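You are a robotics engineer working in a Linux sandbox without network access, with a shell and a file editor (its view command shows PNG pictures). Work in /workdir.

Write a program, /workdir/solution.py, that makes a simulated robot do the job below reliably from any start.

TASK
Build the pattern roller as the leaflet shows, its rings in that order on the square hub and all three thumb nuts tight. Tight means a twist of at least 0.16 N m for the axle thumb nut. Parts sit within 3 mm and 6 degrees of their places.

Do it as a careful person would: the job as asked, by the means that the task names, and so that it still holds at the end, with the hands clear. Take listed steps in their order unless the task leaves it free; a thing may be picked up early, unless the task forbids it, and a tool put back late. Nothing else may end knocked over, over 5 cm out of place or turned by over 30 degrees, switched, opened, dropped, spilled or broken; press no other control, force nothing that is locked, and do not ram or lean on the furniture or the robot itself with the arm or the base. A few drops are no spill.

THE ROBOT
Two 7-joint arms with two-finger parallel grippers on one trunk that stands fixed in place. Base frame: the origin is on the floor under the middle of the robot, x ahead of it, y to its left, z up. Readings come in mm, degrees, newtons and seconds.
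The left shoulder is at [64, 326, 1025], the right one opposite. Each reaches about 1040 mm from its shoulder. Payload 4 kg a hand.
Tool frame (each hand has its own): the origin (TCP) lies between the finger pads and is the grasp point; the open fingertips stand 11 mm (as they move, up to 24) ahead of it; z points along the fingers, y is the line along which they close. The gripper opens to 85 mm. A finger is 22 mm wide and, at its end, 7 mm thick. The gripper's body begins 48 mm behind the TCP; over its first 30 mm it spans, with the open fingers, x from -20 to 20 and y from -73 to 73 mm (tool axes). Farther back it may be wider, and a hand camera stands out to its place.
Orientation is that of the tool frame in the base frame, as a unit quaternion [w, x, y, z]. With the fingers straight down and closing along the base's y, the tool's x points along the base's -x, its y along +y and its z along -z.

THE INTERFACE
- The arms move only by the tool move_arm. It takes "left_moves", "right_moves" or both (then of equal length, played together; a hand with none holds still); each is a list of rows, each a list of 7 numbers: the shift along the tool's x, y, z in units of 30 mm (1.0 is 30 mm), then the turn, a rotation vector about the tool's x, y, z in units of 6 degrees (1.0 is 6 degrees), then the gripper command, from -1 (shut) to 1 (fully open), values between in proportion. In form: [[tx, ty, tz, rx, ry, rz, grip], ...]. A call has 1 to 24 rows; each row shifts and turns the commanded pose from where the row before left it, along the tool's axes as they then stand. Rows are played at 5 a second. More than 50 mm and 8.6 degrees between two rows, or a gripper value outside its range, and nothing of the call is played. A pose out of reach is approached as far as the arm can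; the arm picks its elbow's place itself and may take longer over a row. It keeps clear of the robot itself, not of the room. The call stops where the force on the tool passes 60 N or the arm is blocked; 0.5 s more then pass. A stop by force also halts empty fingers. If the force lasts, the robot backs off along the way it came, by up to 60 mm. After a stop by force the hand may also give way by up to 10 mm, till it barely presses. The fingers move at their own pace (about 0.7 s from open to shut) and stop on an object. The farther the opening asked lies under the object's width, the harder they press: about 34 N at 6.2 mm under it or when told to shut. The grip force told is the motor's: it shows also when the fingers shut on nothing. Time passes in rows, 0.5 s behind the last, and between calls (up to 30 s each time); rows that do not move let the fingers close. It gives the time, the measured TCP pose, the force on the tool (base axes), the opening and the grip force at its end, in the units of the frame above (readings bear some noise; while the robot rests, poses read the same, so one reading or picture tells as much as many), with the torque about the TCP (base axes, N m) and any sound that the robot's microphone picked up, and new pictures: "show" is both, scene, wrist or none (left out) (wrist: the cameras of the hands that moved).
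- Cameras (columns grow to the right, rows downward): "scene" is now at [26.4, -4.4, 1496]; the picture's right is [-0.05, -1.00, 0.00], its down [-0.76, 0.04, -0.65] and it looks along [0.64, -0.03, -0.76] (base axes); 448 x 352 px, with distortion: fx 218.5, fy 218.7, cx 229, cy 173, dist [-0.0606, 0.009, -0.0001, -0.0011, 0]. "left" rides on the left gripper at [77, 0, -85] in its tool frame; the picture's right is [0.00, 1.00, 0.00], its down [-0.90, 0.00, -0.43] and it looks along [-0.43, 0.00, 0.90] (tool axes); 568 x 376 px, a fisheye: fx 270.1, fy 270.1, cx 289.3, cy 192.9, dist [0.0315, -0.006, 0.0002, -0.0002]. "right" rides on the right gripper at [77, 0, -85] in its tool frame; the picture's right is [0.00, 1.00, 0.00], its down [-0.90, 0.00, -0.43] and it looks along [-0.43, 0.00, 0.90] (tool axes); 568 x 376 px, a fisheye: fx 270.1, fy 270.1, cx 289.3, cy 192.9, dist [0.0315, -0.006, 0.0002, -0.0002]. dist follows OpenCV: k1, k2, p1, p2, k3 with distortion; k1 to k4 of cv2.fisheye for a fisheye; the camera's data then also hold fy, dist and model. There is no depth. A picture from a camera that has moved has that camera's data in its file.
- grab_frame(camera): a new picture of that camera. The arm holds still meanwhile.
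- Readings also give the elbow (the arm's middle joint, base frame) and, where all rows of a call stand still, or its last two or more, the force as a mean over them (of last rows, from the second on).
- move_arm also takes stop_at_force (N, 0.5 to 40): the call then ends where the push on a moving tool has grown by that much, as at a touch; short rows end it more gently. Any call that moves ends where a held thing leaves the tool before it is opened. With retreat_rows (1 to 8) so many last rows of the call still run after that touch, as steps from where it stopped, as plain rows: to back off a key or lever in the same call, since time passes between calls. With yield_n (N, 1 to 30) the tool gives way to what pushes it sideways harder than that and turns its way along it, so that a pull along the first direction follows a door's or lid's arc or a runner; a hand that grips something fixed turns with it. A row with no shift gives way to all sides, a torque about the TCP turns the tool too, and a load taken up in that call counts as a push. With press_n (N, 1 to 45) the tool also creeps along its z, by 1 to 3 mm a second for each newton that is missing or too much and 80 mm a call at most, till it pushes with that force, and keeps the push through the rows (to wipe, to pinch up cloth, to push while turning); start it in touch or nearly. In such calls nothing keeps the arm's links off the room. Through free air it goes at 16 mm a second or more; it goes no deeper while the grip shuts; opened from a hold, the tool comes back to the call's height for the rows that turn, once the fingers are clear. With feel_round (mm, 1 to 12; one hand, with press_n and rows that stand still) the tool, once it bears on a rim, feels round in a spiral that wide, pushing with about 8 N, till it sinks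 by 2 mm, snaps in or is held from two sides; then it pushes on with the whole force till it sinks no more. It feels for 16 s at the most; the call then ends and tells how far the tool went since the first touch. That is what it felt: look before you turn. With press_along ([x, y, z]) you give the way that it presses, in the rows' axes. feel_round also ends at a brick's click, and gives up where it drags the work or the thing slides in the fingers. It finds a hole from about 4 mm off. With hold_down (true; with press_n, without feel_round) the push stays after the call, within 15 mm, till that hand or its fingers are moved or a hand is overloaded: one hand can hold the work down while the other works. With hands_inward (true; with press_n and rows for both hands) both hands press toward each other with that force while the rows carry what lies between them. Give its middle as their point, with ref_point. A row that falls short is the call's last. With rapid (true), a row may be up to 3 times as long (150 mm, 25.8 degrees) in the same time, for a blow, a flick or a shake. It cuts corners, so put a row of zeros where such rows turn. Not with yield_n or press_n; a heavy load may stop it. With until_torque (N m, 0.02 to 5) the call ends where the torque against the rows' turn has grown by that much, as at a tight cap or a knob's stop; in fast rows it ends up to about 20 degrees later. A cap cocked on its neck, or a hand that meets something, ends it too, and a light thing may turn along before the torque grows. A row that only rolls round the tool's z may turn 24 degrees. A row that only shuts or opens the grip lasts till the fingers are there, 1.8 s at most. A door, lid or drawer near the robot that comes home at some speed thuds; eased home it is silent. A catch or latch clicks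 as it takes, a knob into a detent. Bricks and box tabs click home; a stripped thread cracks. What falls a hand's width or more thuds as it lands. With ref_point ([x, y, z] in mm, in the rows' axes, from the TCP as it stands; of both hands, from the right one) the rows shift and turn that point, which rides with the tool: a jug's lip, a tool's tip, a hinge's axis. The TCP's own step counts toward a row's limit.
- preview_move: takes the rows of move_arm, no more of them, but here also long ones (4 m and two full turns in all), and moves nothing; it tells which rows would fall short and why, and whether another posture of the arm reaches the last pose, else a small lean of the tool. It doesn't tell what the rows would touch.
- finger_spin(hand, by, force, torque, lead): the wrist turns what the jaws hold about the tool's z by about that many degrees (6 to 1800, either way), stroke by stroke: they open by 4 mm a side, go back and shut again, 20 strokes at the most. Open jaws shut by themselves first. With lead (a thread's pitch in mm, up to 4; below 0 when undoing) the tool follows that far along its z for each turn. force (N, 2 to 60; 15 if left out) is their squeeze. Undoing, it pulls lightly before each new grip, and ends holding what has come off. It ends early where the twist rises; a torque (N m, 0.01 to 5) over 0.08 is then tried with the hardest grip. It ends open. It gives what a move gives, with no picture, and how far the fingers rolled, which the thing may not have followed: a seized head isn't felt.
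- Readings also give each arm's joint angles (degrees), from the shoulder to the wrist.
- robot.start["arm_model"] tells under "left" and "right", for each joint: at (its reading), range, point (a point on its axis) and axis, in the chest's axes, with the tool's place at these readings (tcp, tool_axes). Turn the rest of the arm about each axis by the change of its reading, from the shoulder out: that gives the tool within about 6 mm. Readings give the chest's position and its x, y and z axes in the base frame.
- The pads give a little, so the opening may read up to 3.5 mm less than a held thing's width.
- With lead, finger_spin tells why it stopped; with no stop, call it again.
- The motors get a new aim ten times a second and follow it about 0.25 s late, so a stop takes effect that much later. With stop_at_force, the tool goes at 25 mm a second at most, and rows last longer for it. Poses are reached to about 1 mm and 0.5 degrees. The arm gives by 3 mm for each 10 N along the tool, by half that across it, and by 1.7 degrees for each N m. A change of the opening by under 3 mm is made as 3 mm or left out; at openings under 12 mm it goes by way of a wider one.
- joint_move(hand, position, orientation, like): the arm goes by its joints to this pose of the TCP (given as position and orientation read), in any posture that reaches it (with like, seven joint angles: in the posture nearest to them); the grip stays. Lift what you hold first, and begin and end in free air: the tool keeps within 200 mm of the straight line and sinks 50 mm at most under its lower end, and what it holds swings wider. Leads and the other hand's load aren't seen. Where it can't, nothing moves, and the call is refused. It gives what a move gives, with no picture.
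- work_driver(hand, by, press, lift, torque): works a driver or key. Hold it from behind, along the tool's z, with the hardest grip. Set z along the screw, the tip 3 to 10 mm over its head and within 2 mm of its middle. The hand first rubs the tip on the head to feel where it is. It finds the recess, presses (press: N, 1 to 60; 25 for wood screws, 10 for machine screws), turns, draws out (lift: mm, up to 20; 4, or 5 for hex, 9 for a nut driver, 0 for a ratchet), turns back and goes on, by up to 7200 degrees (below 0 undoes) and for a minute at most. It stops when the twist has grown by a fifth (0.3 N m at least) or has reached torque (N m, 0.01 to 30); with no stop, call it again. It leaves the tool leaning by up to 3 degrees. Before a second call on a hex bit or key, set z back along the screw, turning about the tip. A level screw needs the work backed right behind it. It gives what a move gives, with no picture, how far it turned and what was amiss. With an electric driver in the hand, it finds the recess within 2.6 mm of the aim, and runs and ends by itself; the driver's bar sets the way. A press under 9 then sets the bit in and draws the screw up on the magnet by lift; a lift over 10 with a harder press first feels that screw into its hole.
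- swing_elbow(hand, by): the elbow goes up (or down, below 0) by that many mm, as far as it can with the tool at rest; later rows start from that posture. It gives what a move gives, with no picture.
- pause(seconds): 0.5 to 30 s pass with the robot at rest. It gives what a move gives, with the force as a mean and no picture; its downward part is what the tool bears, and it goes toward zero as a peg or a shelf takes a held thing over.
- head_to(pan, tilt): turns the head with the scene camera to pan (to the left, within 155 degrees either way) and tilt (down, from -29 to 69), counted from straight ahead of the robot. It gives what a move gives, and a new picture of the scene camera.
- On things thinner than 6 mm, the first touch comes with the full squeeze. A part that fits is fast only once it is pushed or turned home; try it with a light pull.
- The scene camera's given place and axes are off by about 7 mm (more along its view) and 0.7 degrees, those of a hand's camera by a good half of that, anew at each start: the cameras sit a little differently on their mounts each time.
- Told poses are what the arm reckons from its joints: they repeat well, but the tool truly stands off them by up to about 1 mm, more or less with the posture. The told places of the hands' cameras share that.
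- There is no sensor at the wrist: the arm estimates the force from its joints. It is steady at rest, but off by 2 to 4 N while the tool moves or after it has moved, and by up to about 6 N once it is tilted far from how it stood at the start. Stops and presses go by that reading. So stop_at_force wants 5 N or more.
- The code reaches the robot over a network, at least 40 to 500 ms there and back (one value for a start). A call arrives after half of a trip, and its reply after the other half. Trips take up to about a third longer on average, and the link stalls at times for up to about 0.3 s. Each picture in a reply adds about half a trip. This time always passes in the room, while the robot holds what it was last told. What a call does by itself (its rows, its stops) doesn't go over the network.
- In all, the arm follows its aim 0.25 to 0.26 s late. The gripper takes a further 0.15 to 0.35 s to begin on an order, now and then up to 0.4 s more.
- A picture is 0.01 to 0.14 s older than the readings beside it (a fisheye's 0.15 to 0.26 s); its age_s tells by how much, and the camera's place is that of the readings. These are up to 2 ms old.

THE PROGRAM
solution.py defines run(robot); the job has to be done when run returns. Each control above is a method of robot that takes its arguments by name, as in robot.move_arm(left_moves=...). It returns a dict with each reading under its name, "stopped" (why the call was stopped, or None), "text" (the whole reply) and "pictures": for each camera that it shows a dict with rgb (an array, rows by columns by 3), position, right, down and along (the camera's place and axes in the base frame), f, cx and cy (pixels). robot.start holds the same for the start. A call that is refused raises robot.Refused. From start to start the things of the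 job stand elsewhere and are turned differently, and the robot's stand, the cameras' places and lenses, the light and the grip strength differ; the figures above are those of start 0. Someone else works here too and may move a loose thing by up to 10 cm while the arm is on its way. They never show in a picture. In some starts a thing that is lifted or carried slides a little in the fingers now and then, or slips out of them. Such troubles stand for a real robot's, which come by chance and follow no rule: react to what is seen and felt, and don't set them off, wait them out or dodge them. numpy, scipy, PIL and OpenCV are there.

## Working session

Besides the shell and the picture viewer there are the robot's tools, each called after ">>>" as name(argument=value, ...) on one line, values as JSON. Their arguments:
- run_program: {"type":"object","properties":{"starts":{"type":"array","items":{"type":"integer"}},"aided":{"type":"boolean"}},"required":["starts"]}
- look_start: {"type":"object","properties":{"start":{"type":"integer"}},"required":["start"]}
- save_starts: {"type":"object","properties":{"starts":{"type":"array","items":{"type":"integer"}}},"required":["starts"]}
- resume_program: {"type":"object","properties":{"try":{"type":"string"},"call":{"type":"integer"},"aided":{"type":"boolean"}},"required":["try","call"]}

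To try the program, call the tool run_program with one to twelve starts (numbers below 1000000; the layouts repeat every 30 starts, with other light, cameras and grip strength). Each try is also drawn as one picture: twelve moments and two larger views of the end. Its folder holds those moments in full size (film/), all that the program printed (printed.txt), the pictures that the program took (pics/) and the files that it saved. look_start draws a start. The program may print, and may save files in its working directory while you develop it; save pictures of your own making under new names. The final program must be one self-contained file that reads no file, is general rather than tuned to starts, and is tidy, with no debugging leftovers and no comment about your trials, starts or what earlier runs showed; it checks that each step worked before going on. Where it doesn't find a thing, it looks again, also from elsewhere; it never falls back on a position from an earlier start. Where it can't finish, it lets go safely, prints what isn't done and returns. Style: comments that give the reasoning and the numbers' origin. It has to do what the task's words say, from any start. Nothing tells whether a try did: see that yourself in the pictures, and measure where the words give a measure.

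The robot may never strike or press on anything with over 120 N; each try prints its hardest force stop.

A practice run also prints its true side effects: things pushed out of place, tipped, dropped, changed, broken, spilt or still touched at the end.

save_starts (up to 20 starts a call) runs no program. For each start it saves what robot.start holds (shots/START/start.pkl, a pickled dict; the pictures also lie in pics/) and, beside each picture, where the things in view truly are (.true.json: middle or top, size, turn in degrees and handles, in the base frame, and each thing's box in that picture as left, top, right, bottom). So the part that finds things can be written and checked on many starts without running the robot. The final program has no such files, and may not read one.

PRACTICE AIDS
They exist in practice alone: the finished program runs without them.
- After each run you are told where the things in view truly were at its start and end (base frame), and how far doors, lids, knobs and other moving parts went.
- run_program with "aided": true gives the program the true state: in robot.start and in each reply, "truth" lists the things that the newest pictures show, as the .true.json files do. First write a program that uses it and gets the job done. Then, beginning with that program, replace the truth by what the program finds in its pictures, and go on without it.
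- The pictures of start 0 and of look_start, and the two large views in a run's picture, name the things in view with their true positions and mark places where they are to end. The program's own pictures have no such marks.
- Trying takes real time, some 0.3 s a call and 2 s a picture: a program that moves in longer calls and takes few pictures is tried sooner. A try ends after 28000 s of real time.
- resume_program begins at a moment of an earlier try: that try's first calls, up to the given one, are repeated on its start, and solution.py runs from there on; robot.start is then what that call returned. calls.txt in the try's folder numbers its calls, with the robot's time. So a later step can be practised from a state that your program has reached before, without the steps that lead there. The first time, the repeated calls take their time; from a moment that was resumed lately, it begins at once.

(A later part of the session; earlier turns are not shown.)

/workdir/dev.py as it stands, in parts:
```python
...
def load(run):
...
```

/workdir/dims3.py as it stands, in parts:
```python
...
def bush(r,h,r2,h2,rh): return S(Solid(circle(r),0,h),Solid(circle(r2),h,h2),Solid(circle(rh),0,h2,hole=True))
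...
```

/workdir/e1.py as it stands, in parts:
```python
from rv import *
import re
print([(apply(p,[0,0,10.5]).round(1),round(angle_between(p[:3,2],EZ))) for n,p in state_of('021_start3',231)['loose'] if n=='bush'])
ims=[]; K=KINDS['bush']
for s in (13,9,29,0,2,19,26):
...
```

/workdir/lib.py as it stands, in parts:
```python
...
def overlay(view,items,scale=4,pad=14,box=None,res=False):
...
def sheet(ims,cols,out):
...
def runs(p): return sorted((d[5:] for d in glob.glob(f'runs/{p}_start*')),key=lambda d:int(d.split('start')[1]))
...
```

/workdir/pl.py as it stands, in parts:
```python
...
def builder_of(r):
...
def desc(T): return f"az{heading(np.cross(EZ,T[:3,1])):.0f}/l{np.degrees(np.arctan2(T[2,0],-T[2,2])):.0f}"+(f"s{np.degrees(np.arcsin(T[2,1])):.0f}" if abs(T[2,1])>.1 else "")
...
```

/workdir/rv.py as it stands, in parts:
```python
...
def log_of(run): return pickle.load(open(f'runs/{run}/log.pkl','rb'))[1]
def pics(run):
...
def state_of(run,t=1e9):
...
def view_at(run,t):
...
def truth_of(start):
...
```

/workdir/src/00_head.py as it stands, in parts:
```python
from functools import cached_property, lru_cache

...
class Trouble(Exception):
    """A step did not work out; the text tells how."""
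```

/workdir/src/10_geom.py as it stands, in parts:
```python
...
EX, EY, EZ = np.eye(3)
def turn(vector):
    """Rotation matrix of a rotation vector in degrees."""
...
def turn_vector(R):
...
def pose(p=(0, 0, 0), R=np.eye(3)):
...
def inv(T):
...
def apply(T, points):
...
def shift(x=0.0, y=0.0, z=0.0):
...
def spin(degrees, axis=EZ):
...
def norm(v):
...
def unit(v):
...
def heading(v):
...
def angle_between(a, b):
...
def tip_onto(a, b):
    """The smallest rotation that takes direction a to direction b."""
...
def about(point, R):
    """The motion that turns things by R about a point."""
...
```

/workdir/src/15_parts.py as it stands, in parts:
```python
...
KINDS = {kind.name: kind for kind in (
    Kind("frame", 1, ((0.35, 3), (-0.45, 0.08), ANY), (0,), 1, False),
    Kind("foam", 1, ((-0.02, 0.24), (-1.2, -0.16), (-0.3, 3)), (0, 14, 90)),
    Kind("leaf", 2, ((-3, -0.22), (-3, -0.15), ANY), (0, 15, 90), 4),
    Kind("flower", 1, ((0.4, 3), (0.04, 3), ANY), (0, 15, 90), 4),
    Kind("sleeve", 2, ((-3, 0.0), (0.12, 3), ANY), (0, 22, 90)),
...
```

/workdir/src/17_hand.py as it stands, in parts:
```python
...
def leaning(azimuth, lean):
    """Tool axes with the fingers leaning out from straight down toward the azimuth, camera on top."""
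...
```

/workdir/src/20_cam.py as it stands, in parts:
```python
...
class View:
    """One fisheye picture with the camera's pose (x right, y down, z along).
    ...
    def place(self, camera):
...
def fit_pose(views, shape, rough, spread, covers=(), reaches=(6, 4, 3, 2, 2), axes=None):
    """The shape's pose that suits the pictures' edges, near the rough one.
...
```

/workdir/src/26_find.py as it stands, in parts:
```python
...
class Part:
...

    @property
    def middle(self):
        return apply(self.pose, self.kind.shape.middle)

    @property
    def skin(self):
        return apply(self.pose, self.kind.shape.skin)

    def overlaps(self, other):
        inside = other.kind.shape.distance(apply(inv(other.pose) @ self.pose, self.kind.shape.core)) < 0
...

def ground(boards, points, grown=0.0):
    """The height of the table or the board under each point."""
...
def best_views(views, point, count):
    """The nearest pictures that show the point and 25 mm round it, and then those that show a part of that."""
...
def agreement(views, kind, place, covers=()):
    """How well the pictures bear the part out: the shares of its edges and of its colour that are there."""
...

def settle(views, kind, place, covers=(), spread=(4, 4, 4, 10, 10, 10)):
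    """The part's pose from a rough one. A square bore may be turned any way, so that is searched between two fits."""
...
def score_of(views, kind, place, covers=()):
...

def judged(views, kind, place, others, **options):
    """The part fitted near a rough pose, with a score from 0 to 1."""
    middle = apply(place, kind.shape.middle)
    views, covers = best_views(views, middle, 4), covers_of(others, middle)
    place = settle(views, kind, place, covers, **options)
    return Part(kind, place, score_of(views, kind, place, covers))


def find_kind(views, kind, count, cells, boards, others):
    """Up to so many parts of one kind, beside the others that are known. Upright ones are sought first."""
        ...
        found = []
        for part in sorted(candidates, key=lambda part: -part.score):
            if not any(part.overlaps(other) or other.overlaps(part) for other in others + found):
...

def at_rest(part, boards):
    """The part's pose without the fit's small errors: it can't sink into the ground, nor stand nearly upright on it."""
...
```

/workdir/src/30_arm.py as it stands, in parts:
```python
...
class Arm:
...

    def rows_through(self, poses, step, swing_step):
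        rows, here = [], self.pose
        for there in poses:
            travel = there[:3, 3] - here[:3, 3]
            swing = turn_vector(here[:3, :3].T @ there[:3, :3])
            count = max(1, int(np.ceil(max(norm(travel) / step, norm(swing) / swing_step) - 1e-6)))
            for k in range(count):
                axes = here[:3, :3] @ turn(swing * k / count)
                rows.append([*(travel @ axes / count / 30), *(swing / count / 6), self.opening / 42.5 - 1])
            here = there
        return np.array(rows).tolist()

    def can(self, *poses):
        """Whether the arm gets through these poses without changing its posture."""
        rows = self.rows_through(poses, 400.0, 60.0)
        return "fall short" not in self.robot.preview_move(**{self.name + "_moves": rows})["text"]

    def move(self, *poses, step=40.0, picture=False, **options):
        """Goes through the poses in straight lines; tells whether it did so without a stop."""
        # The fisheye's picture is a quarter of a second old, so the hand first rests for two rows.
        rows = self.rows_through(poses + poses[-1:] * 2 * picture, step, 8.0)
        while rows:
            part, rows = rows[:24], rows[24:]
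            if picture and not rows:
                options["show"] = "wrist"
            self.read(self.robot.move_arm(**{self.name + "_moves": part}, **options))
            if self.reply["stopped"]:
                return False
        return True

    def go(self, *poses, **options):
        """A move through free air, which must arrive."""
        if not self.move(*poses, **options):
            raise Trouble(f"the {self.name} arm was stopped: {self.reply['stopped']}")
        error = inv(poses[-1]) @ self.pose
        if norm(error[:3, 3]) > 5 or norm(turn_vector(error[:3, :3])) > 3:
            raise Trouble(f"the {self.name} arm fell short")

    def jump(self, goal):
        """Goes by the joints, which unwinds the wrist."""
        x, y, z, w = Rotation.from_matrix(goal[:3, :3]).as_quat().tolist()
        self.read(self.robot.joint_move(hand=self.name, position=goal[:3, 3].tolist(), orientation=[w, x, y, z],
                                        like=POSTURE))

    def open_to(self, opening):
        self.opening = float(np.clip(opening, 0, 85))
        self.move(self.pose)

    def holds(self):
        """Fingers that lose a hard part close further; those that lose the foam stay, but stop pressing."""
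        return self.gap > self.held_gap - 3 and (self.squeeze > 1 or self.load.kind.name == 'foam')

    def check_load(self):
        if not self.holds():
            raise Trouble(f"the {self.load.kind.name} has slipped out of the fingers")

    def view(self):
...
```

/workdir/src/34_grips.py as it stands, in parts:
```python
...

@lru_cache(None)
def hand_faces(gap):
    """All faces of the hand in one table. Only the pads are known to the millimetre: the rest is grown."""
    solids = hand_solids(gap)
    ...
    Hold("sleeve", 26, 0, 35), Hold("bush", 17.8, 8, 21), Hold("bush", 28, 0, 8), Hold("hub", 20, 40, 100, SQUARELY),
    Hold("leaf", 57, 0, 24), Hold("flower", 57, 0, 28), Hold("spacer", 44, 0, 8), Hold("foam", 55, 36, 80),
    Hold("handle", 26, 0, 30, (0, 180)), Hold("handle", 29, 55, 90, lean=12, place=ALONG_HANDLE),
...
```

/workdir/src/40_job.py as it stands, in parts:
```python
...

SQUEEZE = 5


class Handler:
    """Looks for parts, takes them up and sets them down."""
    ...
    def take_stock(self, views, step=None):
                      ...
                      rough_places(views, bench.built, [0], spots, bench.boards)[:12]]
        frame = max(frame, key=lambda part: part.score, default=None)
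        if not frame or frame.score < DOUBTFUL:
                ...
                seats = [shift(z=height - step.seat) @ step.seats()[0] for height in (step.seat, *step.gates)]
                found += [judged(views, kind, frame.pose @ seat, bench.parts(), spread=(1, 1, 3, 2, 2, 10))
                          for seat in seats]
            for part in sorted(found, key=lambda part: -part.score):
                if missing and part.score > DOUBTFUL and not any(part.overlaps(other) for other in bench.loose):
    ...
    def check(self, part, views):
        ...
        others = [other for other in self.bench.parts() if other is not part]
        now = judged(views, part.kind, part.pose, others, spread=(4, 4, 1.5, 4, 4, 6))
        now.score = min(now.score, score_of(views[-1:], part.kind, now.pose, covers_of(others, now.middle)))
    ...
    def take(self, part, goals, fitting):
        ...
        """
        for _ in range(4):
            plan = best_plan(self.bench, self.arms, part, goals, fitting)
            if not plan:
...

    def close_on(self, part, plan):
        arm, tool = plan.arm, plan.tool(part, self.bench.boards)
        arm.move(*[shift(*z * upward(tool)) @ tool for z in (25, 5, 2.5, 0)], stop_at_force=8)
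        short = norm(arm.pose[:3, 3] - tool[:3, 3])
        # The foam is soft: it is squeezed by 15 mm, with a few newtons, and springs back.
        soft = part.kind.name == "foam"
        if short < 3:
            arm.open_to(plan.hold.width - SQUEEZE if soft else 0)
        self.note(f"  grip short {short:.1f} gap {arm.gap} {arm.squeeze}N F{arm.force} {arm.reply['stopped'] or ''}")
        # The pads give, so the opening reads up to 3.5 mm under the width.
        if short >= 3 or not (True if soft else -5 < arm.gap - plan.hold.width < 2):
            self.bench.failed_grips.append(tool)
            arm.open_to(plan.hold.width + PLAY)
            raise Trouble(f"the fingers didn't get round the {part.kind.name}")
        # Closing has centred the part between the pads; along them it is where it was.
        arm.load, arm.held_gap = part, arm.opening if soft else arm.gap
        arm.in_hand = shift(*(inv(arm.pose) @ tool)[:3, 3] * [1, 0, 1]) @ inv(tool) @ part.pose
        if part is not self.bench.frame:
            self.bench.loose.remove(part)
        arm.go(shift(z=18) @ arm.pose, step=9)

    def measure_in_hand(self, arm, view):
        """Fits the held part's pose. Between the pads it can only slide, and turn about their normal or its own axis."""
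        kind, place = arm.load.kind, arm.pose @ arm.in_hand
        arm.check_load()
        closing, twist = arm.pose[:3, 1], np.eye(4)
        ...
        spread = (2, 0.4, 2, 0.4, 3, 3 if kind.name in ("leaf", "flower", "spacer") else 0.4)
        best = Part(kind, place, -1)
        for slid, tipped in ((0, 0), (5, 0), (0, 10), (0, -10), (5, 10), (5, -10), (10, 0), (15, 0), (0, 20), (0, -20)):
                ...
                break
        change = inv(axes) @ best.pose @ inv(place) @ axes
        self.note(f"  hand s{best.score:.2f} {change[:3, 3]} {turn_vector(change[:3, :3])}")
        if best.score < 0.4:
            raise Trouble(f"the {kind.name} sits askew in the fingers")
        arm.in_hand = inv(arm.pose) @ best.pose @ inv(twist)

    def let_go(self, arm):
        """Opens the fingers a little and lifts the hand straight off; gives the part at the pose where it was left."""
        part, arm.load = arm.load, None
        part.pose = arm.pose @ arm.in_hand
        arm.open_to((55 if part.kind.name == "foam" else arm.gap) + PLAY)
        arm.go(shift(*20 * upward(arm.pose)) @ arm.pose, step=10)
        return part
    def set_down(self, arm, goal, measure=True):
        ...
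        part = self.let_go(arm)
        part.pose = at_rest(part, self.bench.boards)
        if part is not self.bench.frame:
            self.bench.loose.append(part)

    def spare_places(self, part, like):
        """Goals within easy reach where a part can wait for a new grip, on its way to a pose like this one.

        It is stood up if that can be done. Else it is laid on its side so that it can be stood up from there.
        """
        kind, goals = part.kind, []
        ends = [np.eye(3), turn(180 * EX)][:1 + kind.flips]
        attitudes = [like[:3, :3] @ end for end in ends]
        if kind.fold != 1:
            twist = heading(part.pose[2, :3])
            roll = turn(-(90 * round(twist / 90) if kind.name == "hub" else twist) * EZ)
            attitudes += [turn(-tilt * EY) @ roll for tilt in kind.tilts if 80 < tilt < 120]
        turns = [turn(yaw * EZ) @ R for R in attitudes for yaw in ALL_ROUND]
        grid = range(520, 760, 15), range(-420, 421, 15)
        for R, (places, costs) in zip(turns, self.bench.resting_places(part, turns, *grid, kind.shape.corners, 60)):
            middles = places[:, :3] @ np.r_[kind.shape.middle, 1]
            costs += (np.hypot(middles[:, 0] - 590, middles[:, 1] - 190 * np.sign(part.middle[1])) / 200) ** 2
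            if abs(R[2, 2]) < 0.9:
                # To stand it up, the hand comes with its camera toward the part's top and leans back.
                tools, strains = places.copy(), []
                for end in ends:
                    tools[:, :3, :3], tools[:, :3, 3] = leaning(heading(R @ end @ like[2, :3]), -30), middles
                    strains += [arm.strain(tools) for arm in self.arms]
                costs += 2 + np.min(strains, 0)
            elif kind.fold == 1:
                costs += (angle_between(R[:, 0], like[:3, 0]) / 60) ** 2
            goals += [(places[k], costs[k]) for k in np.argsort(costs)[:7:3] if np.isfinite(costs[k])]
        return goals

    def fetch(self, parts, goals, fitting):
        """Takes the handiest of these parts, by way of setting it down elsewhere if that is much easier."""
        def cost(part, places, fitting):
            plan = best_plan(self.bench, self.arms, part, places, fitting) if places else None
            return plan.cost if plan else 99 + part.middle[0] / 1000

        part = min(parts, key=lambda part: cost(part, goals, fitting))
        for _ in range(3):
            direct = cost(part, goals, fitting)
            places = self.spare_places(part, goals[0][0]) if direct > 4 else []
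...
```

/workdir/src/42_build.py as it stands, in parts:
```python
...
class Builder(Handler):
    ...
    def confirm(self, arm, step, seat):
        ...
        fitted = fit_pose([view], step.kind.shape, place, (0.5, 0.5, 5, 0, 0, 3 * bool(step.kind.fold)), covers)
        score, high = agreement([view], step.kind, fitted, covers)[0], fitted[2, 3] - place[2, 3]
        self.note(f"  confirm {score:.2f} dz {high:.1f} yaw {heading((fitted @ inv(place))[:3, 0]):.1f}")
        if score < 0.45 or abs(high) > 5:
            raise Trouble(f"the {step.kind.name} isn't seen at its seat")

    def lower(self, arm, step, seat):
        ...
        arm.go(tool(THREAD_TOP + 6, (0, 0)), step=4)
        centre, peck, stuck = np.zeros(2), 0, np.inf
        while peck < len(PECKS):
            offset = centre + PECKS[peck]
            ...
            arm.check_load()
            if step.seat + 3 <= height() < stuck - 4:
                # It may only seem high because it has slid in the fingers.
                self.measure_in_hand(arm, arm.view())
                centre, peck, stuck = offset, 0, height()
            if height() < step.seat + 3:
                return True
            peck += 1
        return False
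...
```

View /workdir/v/s.png

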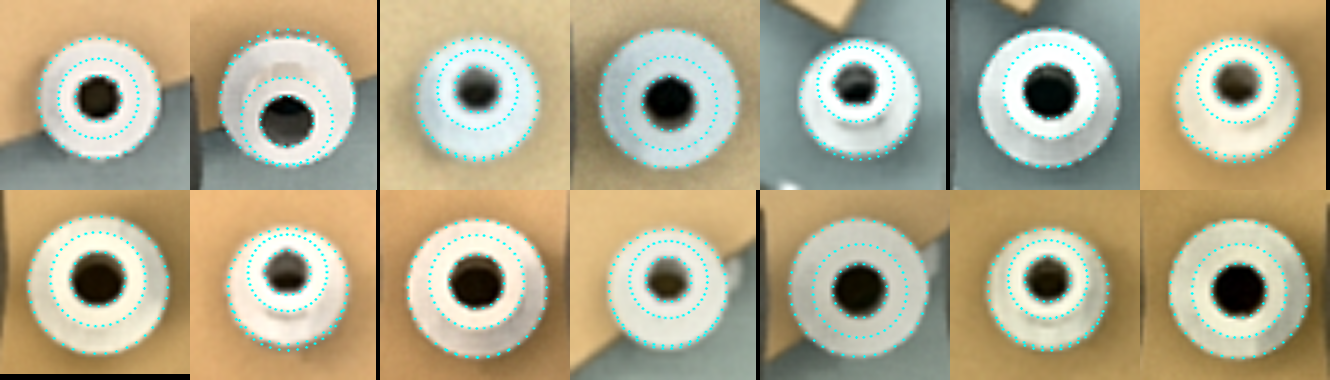

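```bash
cd /workdir && cat > e2.py <<'E'
from rv import *
ims=[]
v=view_at('021_start25',144.6); K=KINDS['sleeve']
# nominal in-hand: picked at tool(136.5), part upright at truth
r=[r for n,k,r in log_of('021_start25') if n=='move_arm' and abs(r['time_s']-136.5)<.06][0]; q=r['right_orientation']; T=pose(r['right_position'],Rotation.from_quat([*q[1:],q[0]]).as_matrix())
p=[p for n,p in state_of('021_start25',126)['loose'] if n=='sleeve' and abs(p[1,3]+536)<10][0]
print(p[:3,3],[t['centre'] for t in truth_of(25) if 'tie' in t['name']])
ih=inv(T)@p; ih=shift(y=-apply(ih,K.shape.middle)[1])@ih; place=v.tool@ih
ims.append(overlay(v,[(K.shape,v.back@place,())],scale=380,pad=12))
closing=v.tool[:3,1]; across=unit(np.cross(closing,place[:3,2])); pads=v.tool[:3,3]+v.tool[:3,2]*10; axes=pose(pads,np.c_[across,closing,np.cross(across,closing)])
for reaches in ((3,2,2),(8,6,4,3,2,2)):
  for sy in (.4,1):
    f=fit_pose([v],K.shape,place,(2,sy,2,.4,3,.4),(),reaches,axes); ch=inv(axes)@f@inv(place)@axes
    print(reaches,sy,'%.2f'%agreement([v],K,f)[0],ch[:3,3].round(1),turn_vector(ch[:3,:3]).round(1))
ims.append(overlay(v,[(K.shape,v.back@f,())],scale=380,pad=12))
v=view_at('021_start5',216); K=KINDS['bush']; S=state_of('021_start5',215); fr=S['frame']
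b=Bench(); b.fitted=[Part(KINDS[n],p) for n,p in S['fitted']]; b.add(b.fitted.pop())
fr=fit_pose([v],b.built.shape,fr,(4,4,.7,0,0,4),(),(9,6,4,3,2,2)); place=fr@STEPS[1].seats()[0]; cov=[(b.built.shape,fr)]
ims.append(overlay(v,[(K.shape,v.back@place,[(s,v.back@p) for s,p in cov])],scale=380,pad=20))
for reaches in ((2,2),(3,2,2),(6,4,3,2,2)):
    f=fit_pose([v],K.shape,place,(.5,.5,5,0,0,0),cov,reaches); print(agreement([v],K,f,cov),(f-place)[:3,3].round(1))
sheet(ims,3,'v/s.png')
E
rm v/s.png; python3 e2.py
```

```text
[ 678.92 -536.19  748.  ] [[763.0, -576.0, 752.0], [679.0, -536.0, 765.0]]
(3, 2, 2) 0.4 0.89 [-1.7 -0.1 -0.5] [-0.   0.5  0. ]
(3, 2, 2) 1 0.89 [-1.7 -0.1 -0.5] [-0.   0.5 -0. ]
(8, 6, 4, 3, 2, 2) 0.4 0.90 [-1.7 -0.1 -0.5] [-0.   0.5  0. ]
(8, 6, 4, 3, 2, 2) 1 0.89 [-1.6 -0.  -0.4] [-0.   0.6 -0. ]
(np.float64(0.3188711843641645), np.float64(0.7238095238095238)) [ 0.3 -0.1  0.6]
(np.float64(0.32182571469929727), np.float64(0.7238095238095238)) [ 0.3 -0.1  0.5]
(np.float64(0.32163252719204516), np.float64(0.7238095238095238)) [ 0.3 -0.1  0.6]
```

View /workdir/v/s.png

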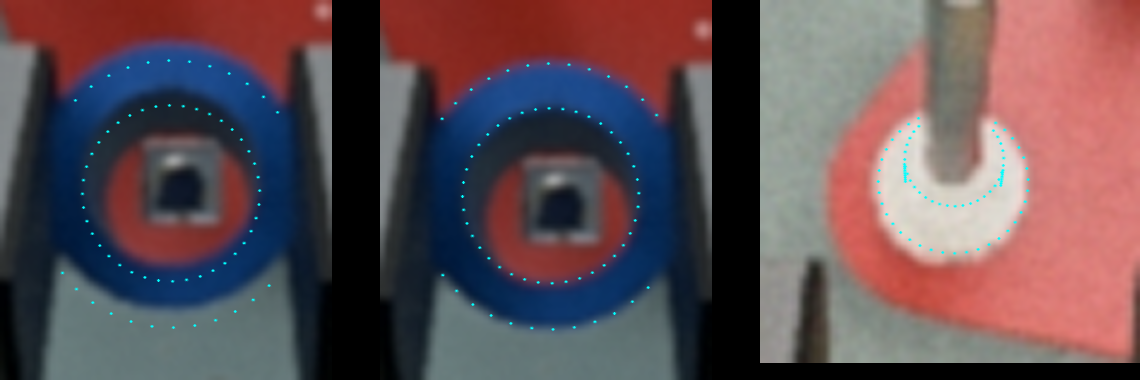

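```bash
cd /workdir && python3 - <<'E'
def sub(f,a,b,n=1):
    s=open(f).read(); assert s.count(a)>=1,(f,a); open(f,'w').write(s.replace(a,b) if n==0 else s.replace(a,b,n))
# --- judged: several starts
f='src/26_find.py'
sub(f,'''def judged(views, kind, place, others, **options):
    """The part fitted near a rough pose, with a score from 0 to 1."""
    middle = apply(place, kind.shape.middle)
    views, covers = best_views(views, middle, 4), covers_of(others, middle)
    place = settle(views, kind, place, covers, **options)
    return Part(kind, place, score_of(views, kind, place, covers))
''','''def judged(views, kind, place, others, spread=(4, 4, 4, 10, 10, 10)):
    """The part fitted near a rough pose, with a score from 0 to 1.

    A free fit can tilt to suit faint edges, so a part that nearly stands is also tried plumb, which is
    likelier. The white bush looks much the same from both ends, and is tried on both.
    """
    middle = apply(place, kind.shape.middle)
    views, covers = best_views(views, middle, 4), covers_of(others, middle)
    trials = [(place, spread, 0.0)]
    if abs(place[2, 2]) > 0.85 and kind.name != "frame":
        for end in (1, -1) if kind.name == "bush" else (np.sign(place[2, 2]),):
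            plumb = about(middle, tip_onto(place[:3, 2], end * EZ)) @ place
            trials.append((plumb, np.multiply(spread, (1, 1, 1, 0, 0, 1)), 0.02))
    fits = [(settle(views, kind, start, covers, freedom), bonus) for start, freedom, bonus in trials]
    return max((Part(kind, fit, score_of(views, kind, fit, covers) + bonus) for fit, bonus in fits), key=by_score)
''')
sub(f,'def settle(views, kind, place, covers=(), spread=(4, 4, 4, 10, 10, 10)):','def settle(views, kind, place, covers, spread):')
sub(f,'''def ground(boards''','''def by_score(part):
    return part.score


def ground(boards''')
sub(f,'sorted(candidates, key=lambda part: -part.score)','sorted(candidates, key=by_score, reverse=True)')
# --- arm
f='src/30_arm.py'
s=open(f).read(); a=s.index('    def rows_through'); b=s.index('    def go(')
s=s[:a]+'''    def rows_through(self, poses, step, swing_step):
        """The rows that lead through the poses, and for each row the number of the pose that it heads for."""
        rows, aims, here = [], [], self.pose
        for number, there in enumerate(poses):
            travel = there[:3, 3] - here[:3, 3]
            swing = turn_vector(here[:3, :3].T @ there[:3, :3])
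            count = max(1, int(np.ceil(max(norm(travel) / step, norm(swing) / swing_step) - 1e-6)))
            for k in range(count):
                axes = here[:3, :3] @ turn(swing * k / count)
                rows.append([*(travel @ axes / count / 30), *(swing / count / 6), self.opening / 42.5 - 1])
                aims.append(number)
            here = there
        return np.array(rows).tolist(), aims

    def can(self, *poses):
        """Whether the arm gets through these poses without changing its posture."""
        rows, _ = self.rows_through(poses, 400.0, 60.0)
        return "fall short" not in self.robot.preview_move(**{self.name + "_moves": rows})["text"]

    def move(self, *poses, step=40.0, picture=False, pardons=8, **options):
        """Goes through the poses in straight lines; tells whether it did so without a stop."""
        # The fisheye's picture is a quarter of a second old, so the hand first rests for two rows.
        rows, aims = self.rows_through(poses + poses[-1:] * 2 * picture, step, 8.0)
        for first in range(0, len(rows), 24):
            show = {"show": "wrist"} if picture and first + 24 >= len(rows) else {}
            self.read(self.robot.move_arm(**{self.name + "_moves": rows[first:first + 24]}, **show, **options))
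            stop = self.reply["stopped"] or ""
            # The foam yields so easily that the pads often feel it gone while they still have it.
            if "left the tool" in stop and self.holds_foam and pardons:
                row = re.search(r"row (\\d+)", stop)
                aim = min(aims[first + int(row[1]) - 1 if row else first], len(poses) - 1)
                return self.move(*poses[aim:], step=step, picture=picture, pardons=pardons - 1, **options)
            if stop:
                return False
        return True

'''+s[b:]
a=s.index('    def jump('); b=s.index('    def open_to')
s=s[:a]+'''    def jump(self, goal):
        """Goes by the joints, which unwinds the wrist. Where that is too much at once, it goes part of the way first."""
        x, y, z, w = Rotation.from_matrix(goal[:3, :3]).as_quat().tolist()
        for share in (1, 0.5, 1, 0.25, 0.5, 1):
            like = self.joints + share * (POSTURE - self.joints)
            try:
                self.read(self.robot.joint_move(hand=self.name, position=goal[:3, 3].tolist(),
                                                orientation=[w, x, y, z], like=like.tolist()))
            except self.robot.Refused:
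                print('refused',share,self.joints)
                continue
            if share == 1:
                break
        if norm(self.pose[:3, 3] - goal[:3, 3]) > 30:
            raise Trouble(f"the {self.name} arm finds no way")

'''+s[b:]
a=s.index('    def holds('); b=s.index('    def check_load')
s=s[:a]+'''    @property
    def holds_foam(self):
        return bool(self.load) and self.load.kind.name == "foam"

    def holds(self):
        """Fingers that lose a hard part close further. Whether they have the foam, only a picture tells."""
        return self.holds_foam or self.gap > self.held_gap - 3

'''+s[b:]
open(f,'w').write(s)
sub('src/00_head.py','from functools','import re\nfrom functools')
sub('src/34_grips.py','Hold("foam", 55, 36, 80)','Hold("foam", 55, 38, 62)')
# --- handler
f='src/40_job.py'
s=open(f).read(); a=s.index('        best = Part(kind, place, -1)'); b=s.index('        change = inv(axes) @ best.pose')
s=s[:a]+'''        # So near the camera, a fit reaches only 2 mm; hence the many starts. The least change is the likeliest.
        best = Part(kind, place, -1)
        for slid, tipped in product((0, 5, 10, 15, 20), (0, 10, -10, 20, -20)):
            for aside in (0, 2.5, -2.5):
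                start = shift(*aside * across - slid * EZ) @ about(pads, turn(tipped * closing)) @ place
                fitted = fit_pose([view], kind.shape, start, spread, covers, (8, 6, 4, 3, 2, 2), axes)
                doubt = 0.004 * sum(distance_between(fitted, place, kind))
                best = max(best, Part(kind, fitted, agreement([view], kind, fitted, covers)[0] - doubt), key=by_score)
            if best.score > 0.66:
                break
'''+s[b:]
s=s.replace('def measure_in_hand(self, arm, view):','def measure_in_hand(self, arm, view, covers=()):')
s=s.replace('''        if best.score < 0.4:
            raise Trouble(f"the {kind.name} sits askew in the fingers")
        arm.in_hand = inv(arm.pose) @ best.pose @ inv(twist)
''','''        if best.score < 0.38:
            raise Trouble(f"the {kind.name} isn't seen in the fingers")
        arm.in_hand = inv(arm.pose) @ best.pose @ inv(twist)
''')
a=s.index('    def close_on('); b=s.index('    def measure_in_hand')
s=s[:a]+'''    def close_on(self, part, plan):
        arm, tool, width = plan.arm, plan.tool(part, self.bench.boards), plan.hold.width
        arm.move(*[shift(*z * upward(tool)) @ tool for z in (25, 5, 2.5, 0)], stop_at_force=8)
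        arrived = norm(arm.pose[:3, 3] - tool[:3, 3]) < 3
        if arrived:
            arm.load = part
            # The foam is squeezed by 8 mm only, with 2 N or so, and gets a second to yield.
            arm.open_to(width - 8 if arm.holds_foam else 0, rows=5 if arm.holds_foam else 1)
        self.note(f"  grip {arrived} gap {arm.gap} {arm.squeeze}N F{arm.force} {arm.reply['stopped'] or ''}")
        # The pads give, so the opening reads up to 3.5 mm under the width.
        if not (arrived and (arm.holds_foam or -5 < arm.gap - width < 2)):
            arm.load = None
            self.bench.failed_grips.append(tool)
            arm.open_to(width + PLAY)
            raise Trouble(f"the fingers didn't get round the {part.kind.name}")
        # Closing has centred the part between the pads; along them it is where it was.
        arm.held_gap = arm.gap
        arm.in_hand = shift(*(inv(arm.pose) @ tool)[:3, 3] * [1, 0, 1]) @ inv(tool) @ part.pose
        if part is not self.bench.frame:
            self.bench.loose.remove(part)
        arm.go(shift(z=18) @ arm.pose, step=4.5 if arm.holds_foam else 9, picture=arm.holds_foam)
        if arm.holds_foam:
            self.measure_in_hand(arm, arm.view())

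'''+s[b:]
s=s.replace("SQUEEZE = 5\n\n\n","")
s=s.replace('''        part, arm.load = arm.load, None
        part.pose = arm.pose @ arm.in_hand
        arm.open_to((55 if part.kind.name == "foam" else arm.gap) + PLAY)
''','''        part, width = arm.load, 55 if arm.holds_foam else arm.gap
        part.pose, arm.load = arm.pose @ arm.in_hand, None
        arm.open_to(width + PLAY)
''')
s=s.replace('''                found += [judged(views, kind, frame.pose @ seat, bench.parts(), spread=(1, 1, 3, 2, 2, 10))
                          for seat in seats]
            for part in sorted(found, key=lambda part: -part.score):''','''                for seat in seats:
                    found.append(judged(views, kind, frame.pose @ seat, bench.parts(), (1, 1, 3, 2, 2, 10)))
                    # The post hides some of it, and a fit with so little freedom is seldom good by chance.
                    found[-1].score += 0.1
            for part in sorted(found, key=by_score, reverse=True):''')
s=s.replace("key=lambda part: part.score","key=by_score").replace("others, spread=(4, 4, 1.5, 4, 4, 6))","others, (4, 4, 1.5, 4, 4, 6))")
s=s.replace('''        part.pose = at_rest(part, self.bench.boards)
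        if part is not self.bench.frame:
            self.bench.loose.append(part)
''','''        if part.pose[2, 2] > 0.8:
            # What is let go leaning by up to 30 degrees falls flat, about its lowest point.
            skin = part.skin
            part.pose = about(skin[skin[:, 2].argmin()], tip_onto(part.pose[:3, 2], EZ)) @ part.pose
        part.pose = at_rest(part, self.bench.boards)
        if part is not self.bench.frame:
            self.bench.loose.append(part)
''')
open(f,'w').write(s)
sub('src/00_head.py','lru_cache\n','lru_cache\nfrom itertools import product\n')
sub('src/30_arm.py','''    def open_to(self, opening):
        self.opening = float(np.clip(opening, 0, 85))
        self.move(self.pose)
''','''    def open_to(self, opening, rows=1):
        self.opening = float(np.clip(opening, 0, 85))
        self.move(*[self.pose] * rows)
''')
f='src/42_build.py'
sub(f,'''        score, high = agreement([view], step.kind, fitted, covers)[0], fitted[2, 3] - place[2, 3]
        self.note(f"  confirm {score:.2f} dz {high:.1f} yaw {heading((fitted @ inv(place))[:3, 0]):.1f}")
        if score < 0.45 or abs(high) > 5:
''','''        (edges, colour), high = agreement([view], step.kind, fitted, covers), fitted[2, 3] - place[2, 3]
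        self.note(f"  confirm {edges:.2f} {colour:.2f} dz {high:.1f} yaw {heading((fitted @ inv(place))[:3, 0]):.1f}")
        # In flat light the white bush shows little more than its outline and its colour.
        if edges < (0.25 if colour > 0.6 else 0.45) or abs(high) > 5:
''')
sub(f,'''            if step.seat + 3 <= height() < stuck - 4:
                # It may only seem high because it has slid in the fingers.
                self.measure_in_hand(arm, arm.view())
                centre, peck, stuck = offset, 0, height()
            if height() < step.seat + 3:
                return True
''','''            if arm.holds_foam or home <= height() < stuck - 4:
                # It may have slid in the fingers. Low on its post it can't be seen, and is taken not to have.
                with suppress(Trouble):
                    self.measure_in_hand(arm, arm.view(), [(self.bench.built.shape, self.bench.frame.pose)])
            if height() < home:
                return True
            if height() < stuck - 4:
                centre, peck, stuck = offset, 0, height()
''')
sub(f,'''        centre, peck, stuck = np.zeros(2), 0, np.inf
''','''        # Heights are known to 3 mm, and no rim that could hold a part up is within 8 mm of its seat.
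        centre, peck, stuck, home = np.zeros(2), 0, np.inf, step.seat + 5
''')
sub('src/00_head.py','import re\n','import re\nfrom contextlib import suppress\n')
E
cat > e3.py <<'E'
from rv import *
# bush end decisions in all surveys
K=KINDS['bush']
for s in (0,2,3,5,8,9,13,14,19,25,26,29):
    run=f'021_start{s}'; S=state_of(run,0); P=pics(run); V=[]
    for t,h,p,r in P[:14]:
        m,w=S['arms'][h=='right'][:2]; v=View(p,r[h+'_finger_gap'],m); v.white=w; V.append(v)
    out=[]
    for n,p in S['loose']:
        if n=='bush':
            mid=apply(p,K.shape.middle); vs=best_views(V,mid,4); sc=[]
            for end in (1,-1):
                f=settle(vs,K,about(mid,tip_onto(p[:3,2],end*EZ))@p,(),(4,4,4,0,0,10)); sc.append(round(float(score_of(vs,K,f)),2))
            j=judged(V,K,p,[]); out.append((mid.round().tolist(),sc,round(angle_between(j.pose[:3,2],EZ)),round(float(j.score),2)))
    print(s,out)
E
python3 e3.py
```

```text
0 [([573.0, 279.0, 759.0], [0.74, 0.47], 0, 0.76), ([552.0, 199.0, 761.0], [0.38, 0.7], 180, 0.72)]
2 [([639.0, 278.0, 759.0], [0.74, 0.56], 2, 0.76), ([638.0, 193.0, 759.0], [0.39, 0.69], 180, 0.71)]
3 [([568.0, 130.0, 759.0], [0.32, 0.66], 180, 0.68), ([575.0, 174.0, 759.0], [0.65, 0.63], 0, 0.67)]
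5 [([568.0, 181.0, 759.0], [0.35, 0.68], 174, 0.71), ([550.0, 255.0, 759.0], [0.65, 0.47], 0, 0.67)]
8 [([527.0, 154.0, 759.0], [0.69, 0.47], 0, 0.71), ([566.0, 178.0, 760.0], [0.39, 0.63], 180, 0.65)]
9 [([567.0, 170.0, 759.0], [0.43, 0.64], 180, 0.66), ([573.0, 229.0, 761.0], [0.56, 0.49], 0, 0.58)]
13 [([532.0, 198.0, 758.0], [0.77, 0.45], 0, 0.79), ([567.0, 84.0, 759.0], [0.33, 0.73], 180, 0.75)]
14 [([709.0, 225.0, 755.0], [0.52, 0.6], 20, 0.71), ([547.0, 289.0, 759.0], [0.45, 0.65], 174, 0.68)]
19 [([618.0, 130.0, 759.0], [0.32, 0.74], 180, 0.76), ([575.0, 178.0, 758.0], [0.71, 0.63], 0, 0.73)]
25 [([529.0, 59.0, 759.0], [0.66, 0.51], 0, 0.68), ([573.0, 67.0, 762.0], [0.32, 0.68], 180, 0.7)]
26 [([706.0, 302.0, 759.0], [0.79, 0.58], 0, 0.81), ([555.0, 186.0, 761.0], [0.34, 0.63], 180, 0.65)]
29 [([566.0, 280.0, 759.0], [0.42, 0.62], 174, 0.64), ([511.0, 222.0, 752.0], [0.62, 0.49], 0, 0.64)]
```

```bash
cd /workdir && cat > ed.py <<'E'
def sub(f,a,b):
    f='src/'+f+'.py'; s=open(f).read(); assert s.count(a)==1,(f,s.count(a),a); open(f,'w').write(s.replace(a,b))
def between(f,a,b,new):
    f='src/'+f+'.py'; s=open(f).read(); i=s.index(a); k=s.index(b,i) if b else len(s); open(f,'w').write(s[:i]+new+s[k:])
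E
python3 - <<'E'
from ed import *
between('26_find','def judged(','def find_kind','''def judged(views, kind, place, others, spread=(4, 4, 4, 10, 10, 10)):
    """The part fitted near a rough pose, with a score from 0 to 1.

    A free fit can tilt to suit faint edges, so a part that nearly stands is also tried plumb, which is likelier.
    The white bush is tried on both ends: on its flange it can pass for one on its neck, but not the other way.
    """
    middle = apply(place, kind.shape.middle)
    views, covers = best_views(views, middle, 4), covers_of(others, middle)
    fits = [settle(views, kind, place, covers, spread)]
    place = place if abs(place[2, 2]) > 0.85 else fits[0]
    if abs(place[2, 2]) > 0.85 and kind.name != "frame":
        for end in (1, -1) if kind.name == "bush" else (np.sign(place[2, 2]),):
            plumb = about(apply(place, kind.shape.middle), tip_onto(place[:3, 2], end * EZ)) @ place
            fits.append(settle(views, kind, plumb, covers, np.multiply(spread, (1, 1, 1, 0, 0, 1))))
    return max((Part(kind, fit, score_of(views, kind, fit, covers)) for fit in fits),
               key=lambda part: part.score + 0.02 * (abs(part.pose[2, 2]) > 0.9999) - 0.1 * (part.pose[2, 2] < -0.85))


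''')
sub('40_job','''        if part.pose[2, 2] > 0.8:
            # What is let go leaning by up to 30 degrees falls flat, about its lowest point.
            skin = part.skin
            part.pose = about(skin[skin[:, 2].argmin()], tip_onto(part.pose[:3, 2], EZ)) @ part.pose
''','''        if part.kind.name == "bush":
            part.pose = toppled(part)
''')
between('26_find','def at_rest(','def at_rest(','''def toppled(bush):
    """How a bush that is let go leaning comes to rest: it tips onto its flange, its side or its neck."""
    axis, skin = bush.pose[:3, 2], bush.skin
    swing = min(np.array([0, 111, 180]) - angle_between(axis, EZ), key=abs)
    return about(skin[skin[:, 2].argmin()], turn(swing * unit(np.cross(EZ, axis)))) @ bush.pose


''')
between('40_job','    def spare_places','    def fetch','''    def spare_places(self, part, like):
        """Goals within easy reach where a part can wait for a new grip, on its way to a pose like this one.

        It is stood up if that can be done. Else it is laid on its side so that it can be stood up from there.
        """
        kind, goals = part.kind, []
        ends = [np.eye(3), turn(180 * EX)][:1 + kind.flips]
        attitudes = [like[:3, :3] @ end for end in ends]
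        if kind.fold != 1:
            tilts = [tilt for tilt in kind.tilts if 80 < tilt < 120]
            if kind.name == "bush":
                # From its side to its flange is more than the hand can lean, so it is let go short of either.
                tilts += [30 if like[2, 2] > 0 else 90]
            twist = heading(part.pose[2, :3])
            roll = turn(-(90 * round(twist / 90) if kind.name == "hub" else twist) * EZ)
            attitudes += [turn(-tilt * EY) @ roll for tilt in tilts]
        turns = [turn(yaw * EZ) @ R for R in attitudes for yaw in ALL_ROUND]
        grid = range(520, 760, 15), range(-420, 421, 15)
        for R, (places, costs) in zip(turns, self.bench.resting_places(part, turns, *grid, kind.shape.corners, 60)):
            middles = places[:, :3] @ np.r_[kind.shape.middle, 1]
            costs += (np.hypot(middles[:, 0] - 590, middles[:, 1] - 190 * np.sign(part.middle[1])) / 200) ** 2
            if abs(R[2, 2]) < 0.8:
                # To stand it up, the hand comes with its camera toward the part's top and leans back.
                tools, strains = places.copy(), []
                for end in ends:
                    tools[:, :3, :3], tools[:, :3, 3] = leaning(heading(R @ end @ like[2, :3]), -30), middles
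                    strains += [arm.strain(tools) for arm in self.arms]
                costs += 2 + 2 * (abs(part.pose[2, 2]) < 0.8) + np.min(strains, 0)
            elif kind.fold == 1:
                costs += (angle_between(R[:, 0], like[:3, 0]) / 60) ** 2
            goals += [(places[k], costs[k]) for k in np.argsort(costs)[:7:3] if np.isfinite(costs[k])]
        return goals

''')
sub('40_job','''        for _ in range(3):
            direct''','''        for _ in range(4):
            direct''')
E
cat > e4.py <<'E'
from pl import *
rng=np.random.default_rng(int(sys.argv[1])); name=sys.argv[2]
for r in runs('010')[:12:2]:
  for tilt,step in eval(sys.argv[3]):
    j=builder_of(r); b=j.bench; log=[]
    def take(part,goals,f):
        plan=best_plan(b,j.arms,part,goals,f)
        if not plan: raise Trouble('no grip')
        log.append(f"{plan.arm.name[0]}{plan.cost:.1f} {desc(part.pose@plan.ideal)}>{desc(plan.goal@plan.ideal)}"); plan.arm.load=part
        if part is not b.frame: b.loose.remove(part)
        return plan
    def set_down(arm,goal):
        p=arm.load; arm.load=None; p.pose=goal
        if p.kind.name=='bush': p.pose=toppled(p); p.pose=at_rest(p,b.boards)
        log[-1]+=f"({p.middle[0]:.0f},{p.middle[1]:.0f},t{angle_between(goal[:3,2],EZ):.0f})"
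        if p is not b.frame: b.loose.append(p)
    j.take,j.set_down=take,set_down; j.place_frame(); log.clear()
    K=KINDS[name]; b.loose=[p for p in b.loose if p.kind is not K and not any(p.kind is s.kind for s in STEPS[:step])]
    for s in STEPS[:step]: b.fitted.append(Part(s.kind,s.seats()[0]))
    p=Part(K,np.eye(4)); R=turn(rng.uniform(0,360)*EZ)@turn(tilt*EX)
    pl,c=next(b.resting_places(p,[R],range(540,800,10),range(-200,400,10),K.shape.corners,60)); p.pose=pl[rng.integers(len(pl))]; b.loose.append(p); m=p.middle.round()
    t=time.time()
    try: j.fetch([p],[(b.frame.pose@s,0) for s in STEPS[step].seats()],True)
    except Trouble as e: log.append('!!'+str(e))
    print(r[9:],tilt,step,m[:2],' | '.join(log),f'{time.time()-t:.0f}s',flush=True)
E
python3 e4.py 1 bush "((111,1),(180,1),(0,9),(111,9))"
```

```text
1 111 1 [680. 190.] l1.5 az94/l-39>az15/l42(588,193,t30) | l2.1 az-45/l45>az-105/l45 3s
1 180 1 [570. 380.] l3.4 az-38/l-30>az-60/l39(550,180,t111) | l5.3 az-60/l9>az-15/l9(535,195,t111) | l2.0 az-15/l-21>az30/l60(574,191,t30) | l2.2 az30/l45>az-105/l45 5s
1 0 9 [790. -10.] !!no grip 2s
1 111 9 [720.  10.] l4.0 az-112/l-23s-14>az-30/l45 2s
5 111 1 [ 640. -100.] r1.5 az28/l51>az-45/l-30(585,-155,t30) | r2.0 az-15/l45>az105/l45 2s
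5 180 1 [570. -50.] l4.5 az-57/l55>az-115/l-13s-14(550,-135,t111) | r5.4 az60/l9>az-0/l9(535,-165,t111) | r2.9 az-0/l-39>az15/l42(618,-152,t30) | r1.9 az-0/l45>az105/l45 5s
5 0 9 [570. 310.] !!no grip 2s
5 111 9 [660. 250.] l2.8 az-76/l-24>az15/l45 0s
9 111 1 [720. -10.] r6.1 az29/l9>az15/l9(550,-240,t111) | r1.2 az15/l-39>az-0/l42(603,-135,t30) | r1.3 az45/l45>az105/l45 4s
9 180 1 [680. 180.] !!no grip 2s
9 0 9 [690. 350.] !!no grip 2s
9 111 9 [ 710. -110.] r4.6 az-119/l-23s-14>az15/l45 2s
13 111 1 [610.  60.] l5.5 az-17/l9>az-0/l9(565,210,t111) | l2.1 az-0/l-21>az30/l60(559,206,t30) | l1.7 az30/l45>az-105/l45 3s
13 180 1 [ 630. -110.] !!no grip 2s
13 0 9 [630. 120.] !!no grip 3s
13 111 9 [760. 110.] l3.7 az78/l-23s14>az-30/l45 0s
19 111 1 [ 590. -170.] r1.7 az-104/l-39>az-15/l42(588,-193,t30) | r1.5 az45/l45>az105/l45 3s
19 180 1 [670. 110.] l4.6 az-75/l55>az60/l-14(565,60,t111) | l2.4 az-120/l-47>az15/l34(678,133,t30) | l1.7 az-15/l45>az-105/l45 4s
19 0 9 [740. 230.] !!no grip 2s
19 111 9 [ 710. -140.] r3.7 az74/l-13s14>az105/l55 1s
28 111 1 [650. -70.] r5.8 az96/l9>az-0/l9(520,-150,t111) | r3.1 az-0/l-39>az-0/l42(603,-135,t30) | r1.5 az45/l45>az105/l45 3s
28 180 1 [ 720. -130.] r4.2 az-31/l55>az-70/l-13s-14(550,-135,t111) | r0.8 az105/l-47>az15/l34(588,-137,t30) | r1.6 az45/l45>az105/l45 4s
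28 0 9 [760. -30.] !!no grip 2s
28 111 9 [690. 180.] l3.2 az55/l-23s14>az-30/l45 0s
```

```bash
cd /workdir && python3 - <<'E'
from ed import *
sub('40_job','''                # From its side to its flange is more than the hand can lean, so it is let go short of either.
                tilts += [30 if like[2, 2] > 0 else 90]
''','''                # The hand can't lean as far as the bush must turn, so it is let go just past its tipping points.
                tilts += [30, 130] if like[2, 2] > 0 else [80]
''')
sub('40_job','''            goals += [(places[k], costs[k]) for k in np.argsort(costs)[:7:3] if np.isfinite(costs[k])]
        return goals
''','''            goals += [(places[k], costs[k]) for k in np.argsort(costs)[:7:3] if np.isfinite(costs[k])]
        # A standing bush can be laid down toward any side.
        spins = range(0, 360, 30) if kind.name == "bush" and abs(part.pose[2, 2]) > 0.97 else [0]
        return [(place @ spin(angle), cost) for place, cost in goals for angle in spins]
''')
E
(python3 e4.py 1 bush "((180,1),(0,9))" > o1.txt &  python3 e4.py 2 foam "((90,8),)" > o2.txt;  python3 e4.py 2 leaf "((90,3),)" >> o2.txt; python3 e4.py 2 nut "((90,13),)" >> o2.txt; python3 e4.py 2 hub "((95,2),)" >> o2.txt; wait); cat o1.txt o2.txt | cut -c1-190
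```

```text
1 180 1 [680. 190.] l2.9 az-56/l12>az30/l62(561,193,t130) | l1.2 az30/l-39>az15/l42(588,193,t30) | l2.1 az-45/l45>az-105/l45 6s
1 0 9 [740. 370.] l3.8 az-8/l35>az-105/l-45(548,188,t80) | l2.4 az75/l-34>az15/l35 4s
5 180 1 [ 650. -100.] r2.8 az12/l12>az-30/l62(546,-163,t130) | r1.5 az-30/l-39>az15/l42(618,-152,t30) | r1.9 az-0/l45>az105/l45 9s
5 0 9 [580. -50.] r3.8 az32/l35>az105/l-45(593,-143,t80) | r2.3 az-75/l-34>az15/l35 6s
9 180 1 [640. -90.] r2.9 az-2/l12>az60/l62(548,-154,t130) | r3.7 az60/l-21>az-15/l60(588,-133,t30) | r1.3 az45/l45>az105/l45 10s
9 0 9 [790.  30.] l3.9 az-42/l35>az90/l-45(640,232,t80) | l2.3 az-90/l-34>az15/l35 3s
13 180 1 [630. 350.] l2.8 az10/l12>az30/l62(561,208,t130) | l2.2 az30/l-21>az30/l60(559,206,t30) | l1.7 az30/l45>az-105/l45 8s
13 0 9 [570. 250.] l3.8 az-76/l-45>az30/l35(559,237,t80) | l2.1 az30/l-34>az-75/l35 5s
19 180 1 [770. -60.] r3.6 az29/l55>az105/l-14(595,-210,t111) | r1.1 az-75/l-39>az-15/l42(588,-193,t30) | r1.5 az45/l45>az105/l45 6s
19 0 9 [710. 260.] l3.8 az-11/l35>az75/l-45(612,217,t80) | l2.8 az-105/l-24>az15/l45 4s
28 180 1 [720. 310.] l3.0 az13/l12>az15/l62(531,104,t130) | l4.0 az15/l-21>az30/l60(649,191,t30) | l2.1 az45/l45>az-105/l45 6s
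28 0 9 [ 540. -110.] r3.9 az-5/l35>az120/l-45(592,-144,t80) | r3.5 az-60/l-24>az15/l45 3s
1 90 8 [600. -30.] r2.2 az4/l-18s-15>az-0/l72(595,-30,t0) | l1.5 az-30/l12>az-15/l12 12s
5 90 8 [710. -80.] r0.8 az23/l60>az-15/l-30(550,-150,t0) | r2.3 az15/l12>az-15/l12 20s
9 90 8 [710. -20.] r1.6 az-57/l-18s-15>az-15/l72(580,-135,t0) | r1.7 az15/l12>az-15/l12 17s
13 90 8 [590. 160.] l0.4 az-8/l-18>az30/l72(595,210,t180) | l0.2 az-45/l45>az15/l45(610,180,t180) | l0.2 az-15/l35>az-15/l35(610,180,t180) | l0.2 az-15/l35>az-15/l35(610,180,t180) | !!no gri
19 90 8 [730. 250.] l1.4 az-22/l45>az-90/l-45(610,225,t180) | l0.3 az-15/l35>az-15/l35(610,225,t180) | l0.3 az-15/l35>az-15/l35(610,225,t180) | l0.3 az-15/l35>az-15/l35(610,225,t180) | !!no 
28 90 8 [ 630. -130.] r1.3 az9/l45>az-45/l-45(550,-135,t180) | r0.3 az60/l45>az-0/l45(610,-135,t180) | r0.2 az-0/l45>az-0/l45(610,-135,t180) | r0.2 az-0/l45>az-0/l45(610,-135,t180) | !!no gr
1 90 3 [760. -40.] r2.3 az4/l60s15>az-60/l-30(595,-30,t180) | l0.3 az0/l45>az-45/l45 2s
5 90 3 [640. -80.] l1.7 az-157/l-55>az-30/l35 0s
9 90 3 [540. -70.] r2.6 az-57/l-45s-15>az-15/l45 1s
13 90 3 [760. 120.] r3.4 az172/l-45>az-30/l45 0s
19 90 3 [610. 290.] l1.8 az-22/l-26s-15>az-15/l64 0s
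28 90 3 [ 540. -130.] r1.7 az9/l-26s-15>az-15/l64 0s
1 90 13 [ 730. -120.] r1.7 az4/l45>az-45/l-45(550,-225,t180) | r0.5 az15/l24>az30/l24 1s
5 90 13 [680. -30.] !!no grip 1s
9 90 13 [740.   0.] l6.8 az-57/l60s15>az75/l-30 1s
13 90 13 [620. 180.] l3.7 az-8/l-18>az-30/l72 0s
19 90 13 [610. 310.] l3.0 az-22/l-26>az-30/l64 0s
28 90 13 [ 550. -140.] l4.2 az-171/l-35>az-30/l55 2s
1 95 2 [780. -50.] r5.9 az4/l40>az75/l40(565,-195,t95) | r2.7 az75/l-40>az-30/l55 1s
5 95 2 [ 680. -100.] l2.0 az-157/l-50>az-30/l45 0s
9 95 2 [580. -60.] r1.6 az-57/l-40>az-30/l55 0s
13 95 2 [660.  80.] r3.3 az172/l-31>az-30/l64 0s
19 95 2 [640. 150.] l6.6 az-22/l40>az-45/l40(610,405,t95) | l1.8 az-45/l-31>az-30/l64 1s
28 95 2 [ 710. -140.] r5.4 az9/l40>az-15/l40(565,-135,t95) | r2.3 az-15/l-31>az-30/l64 1s
```

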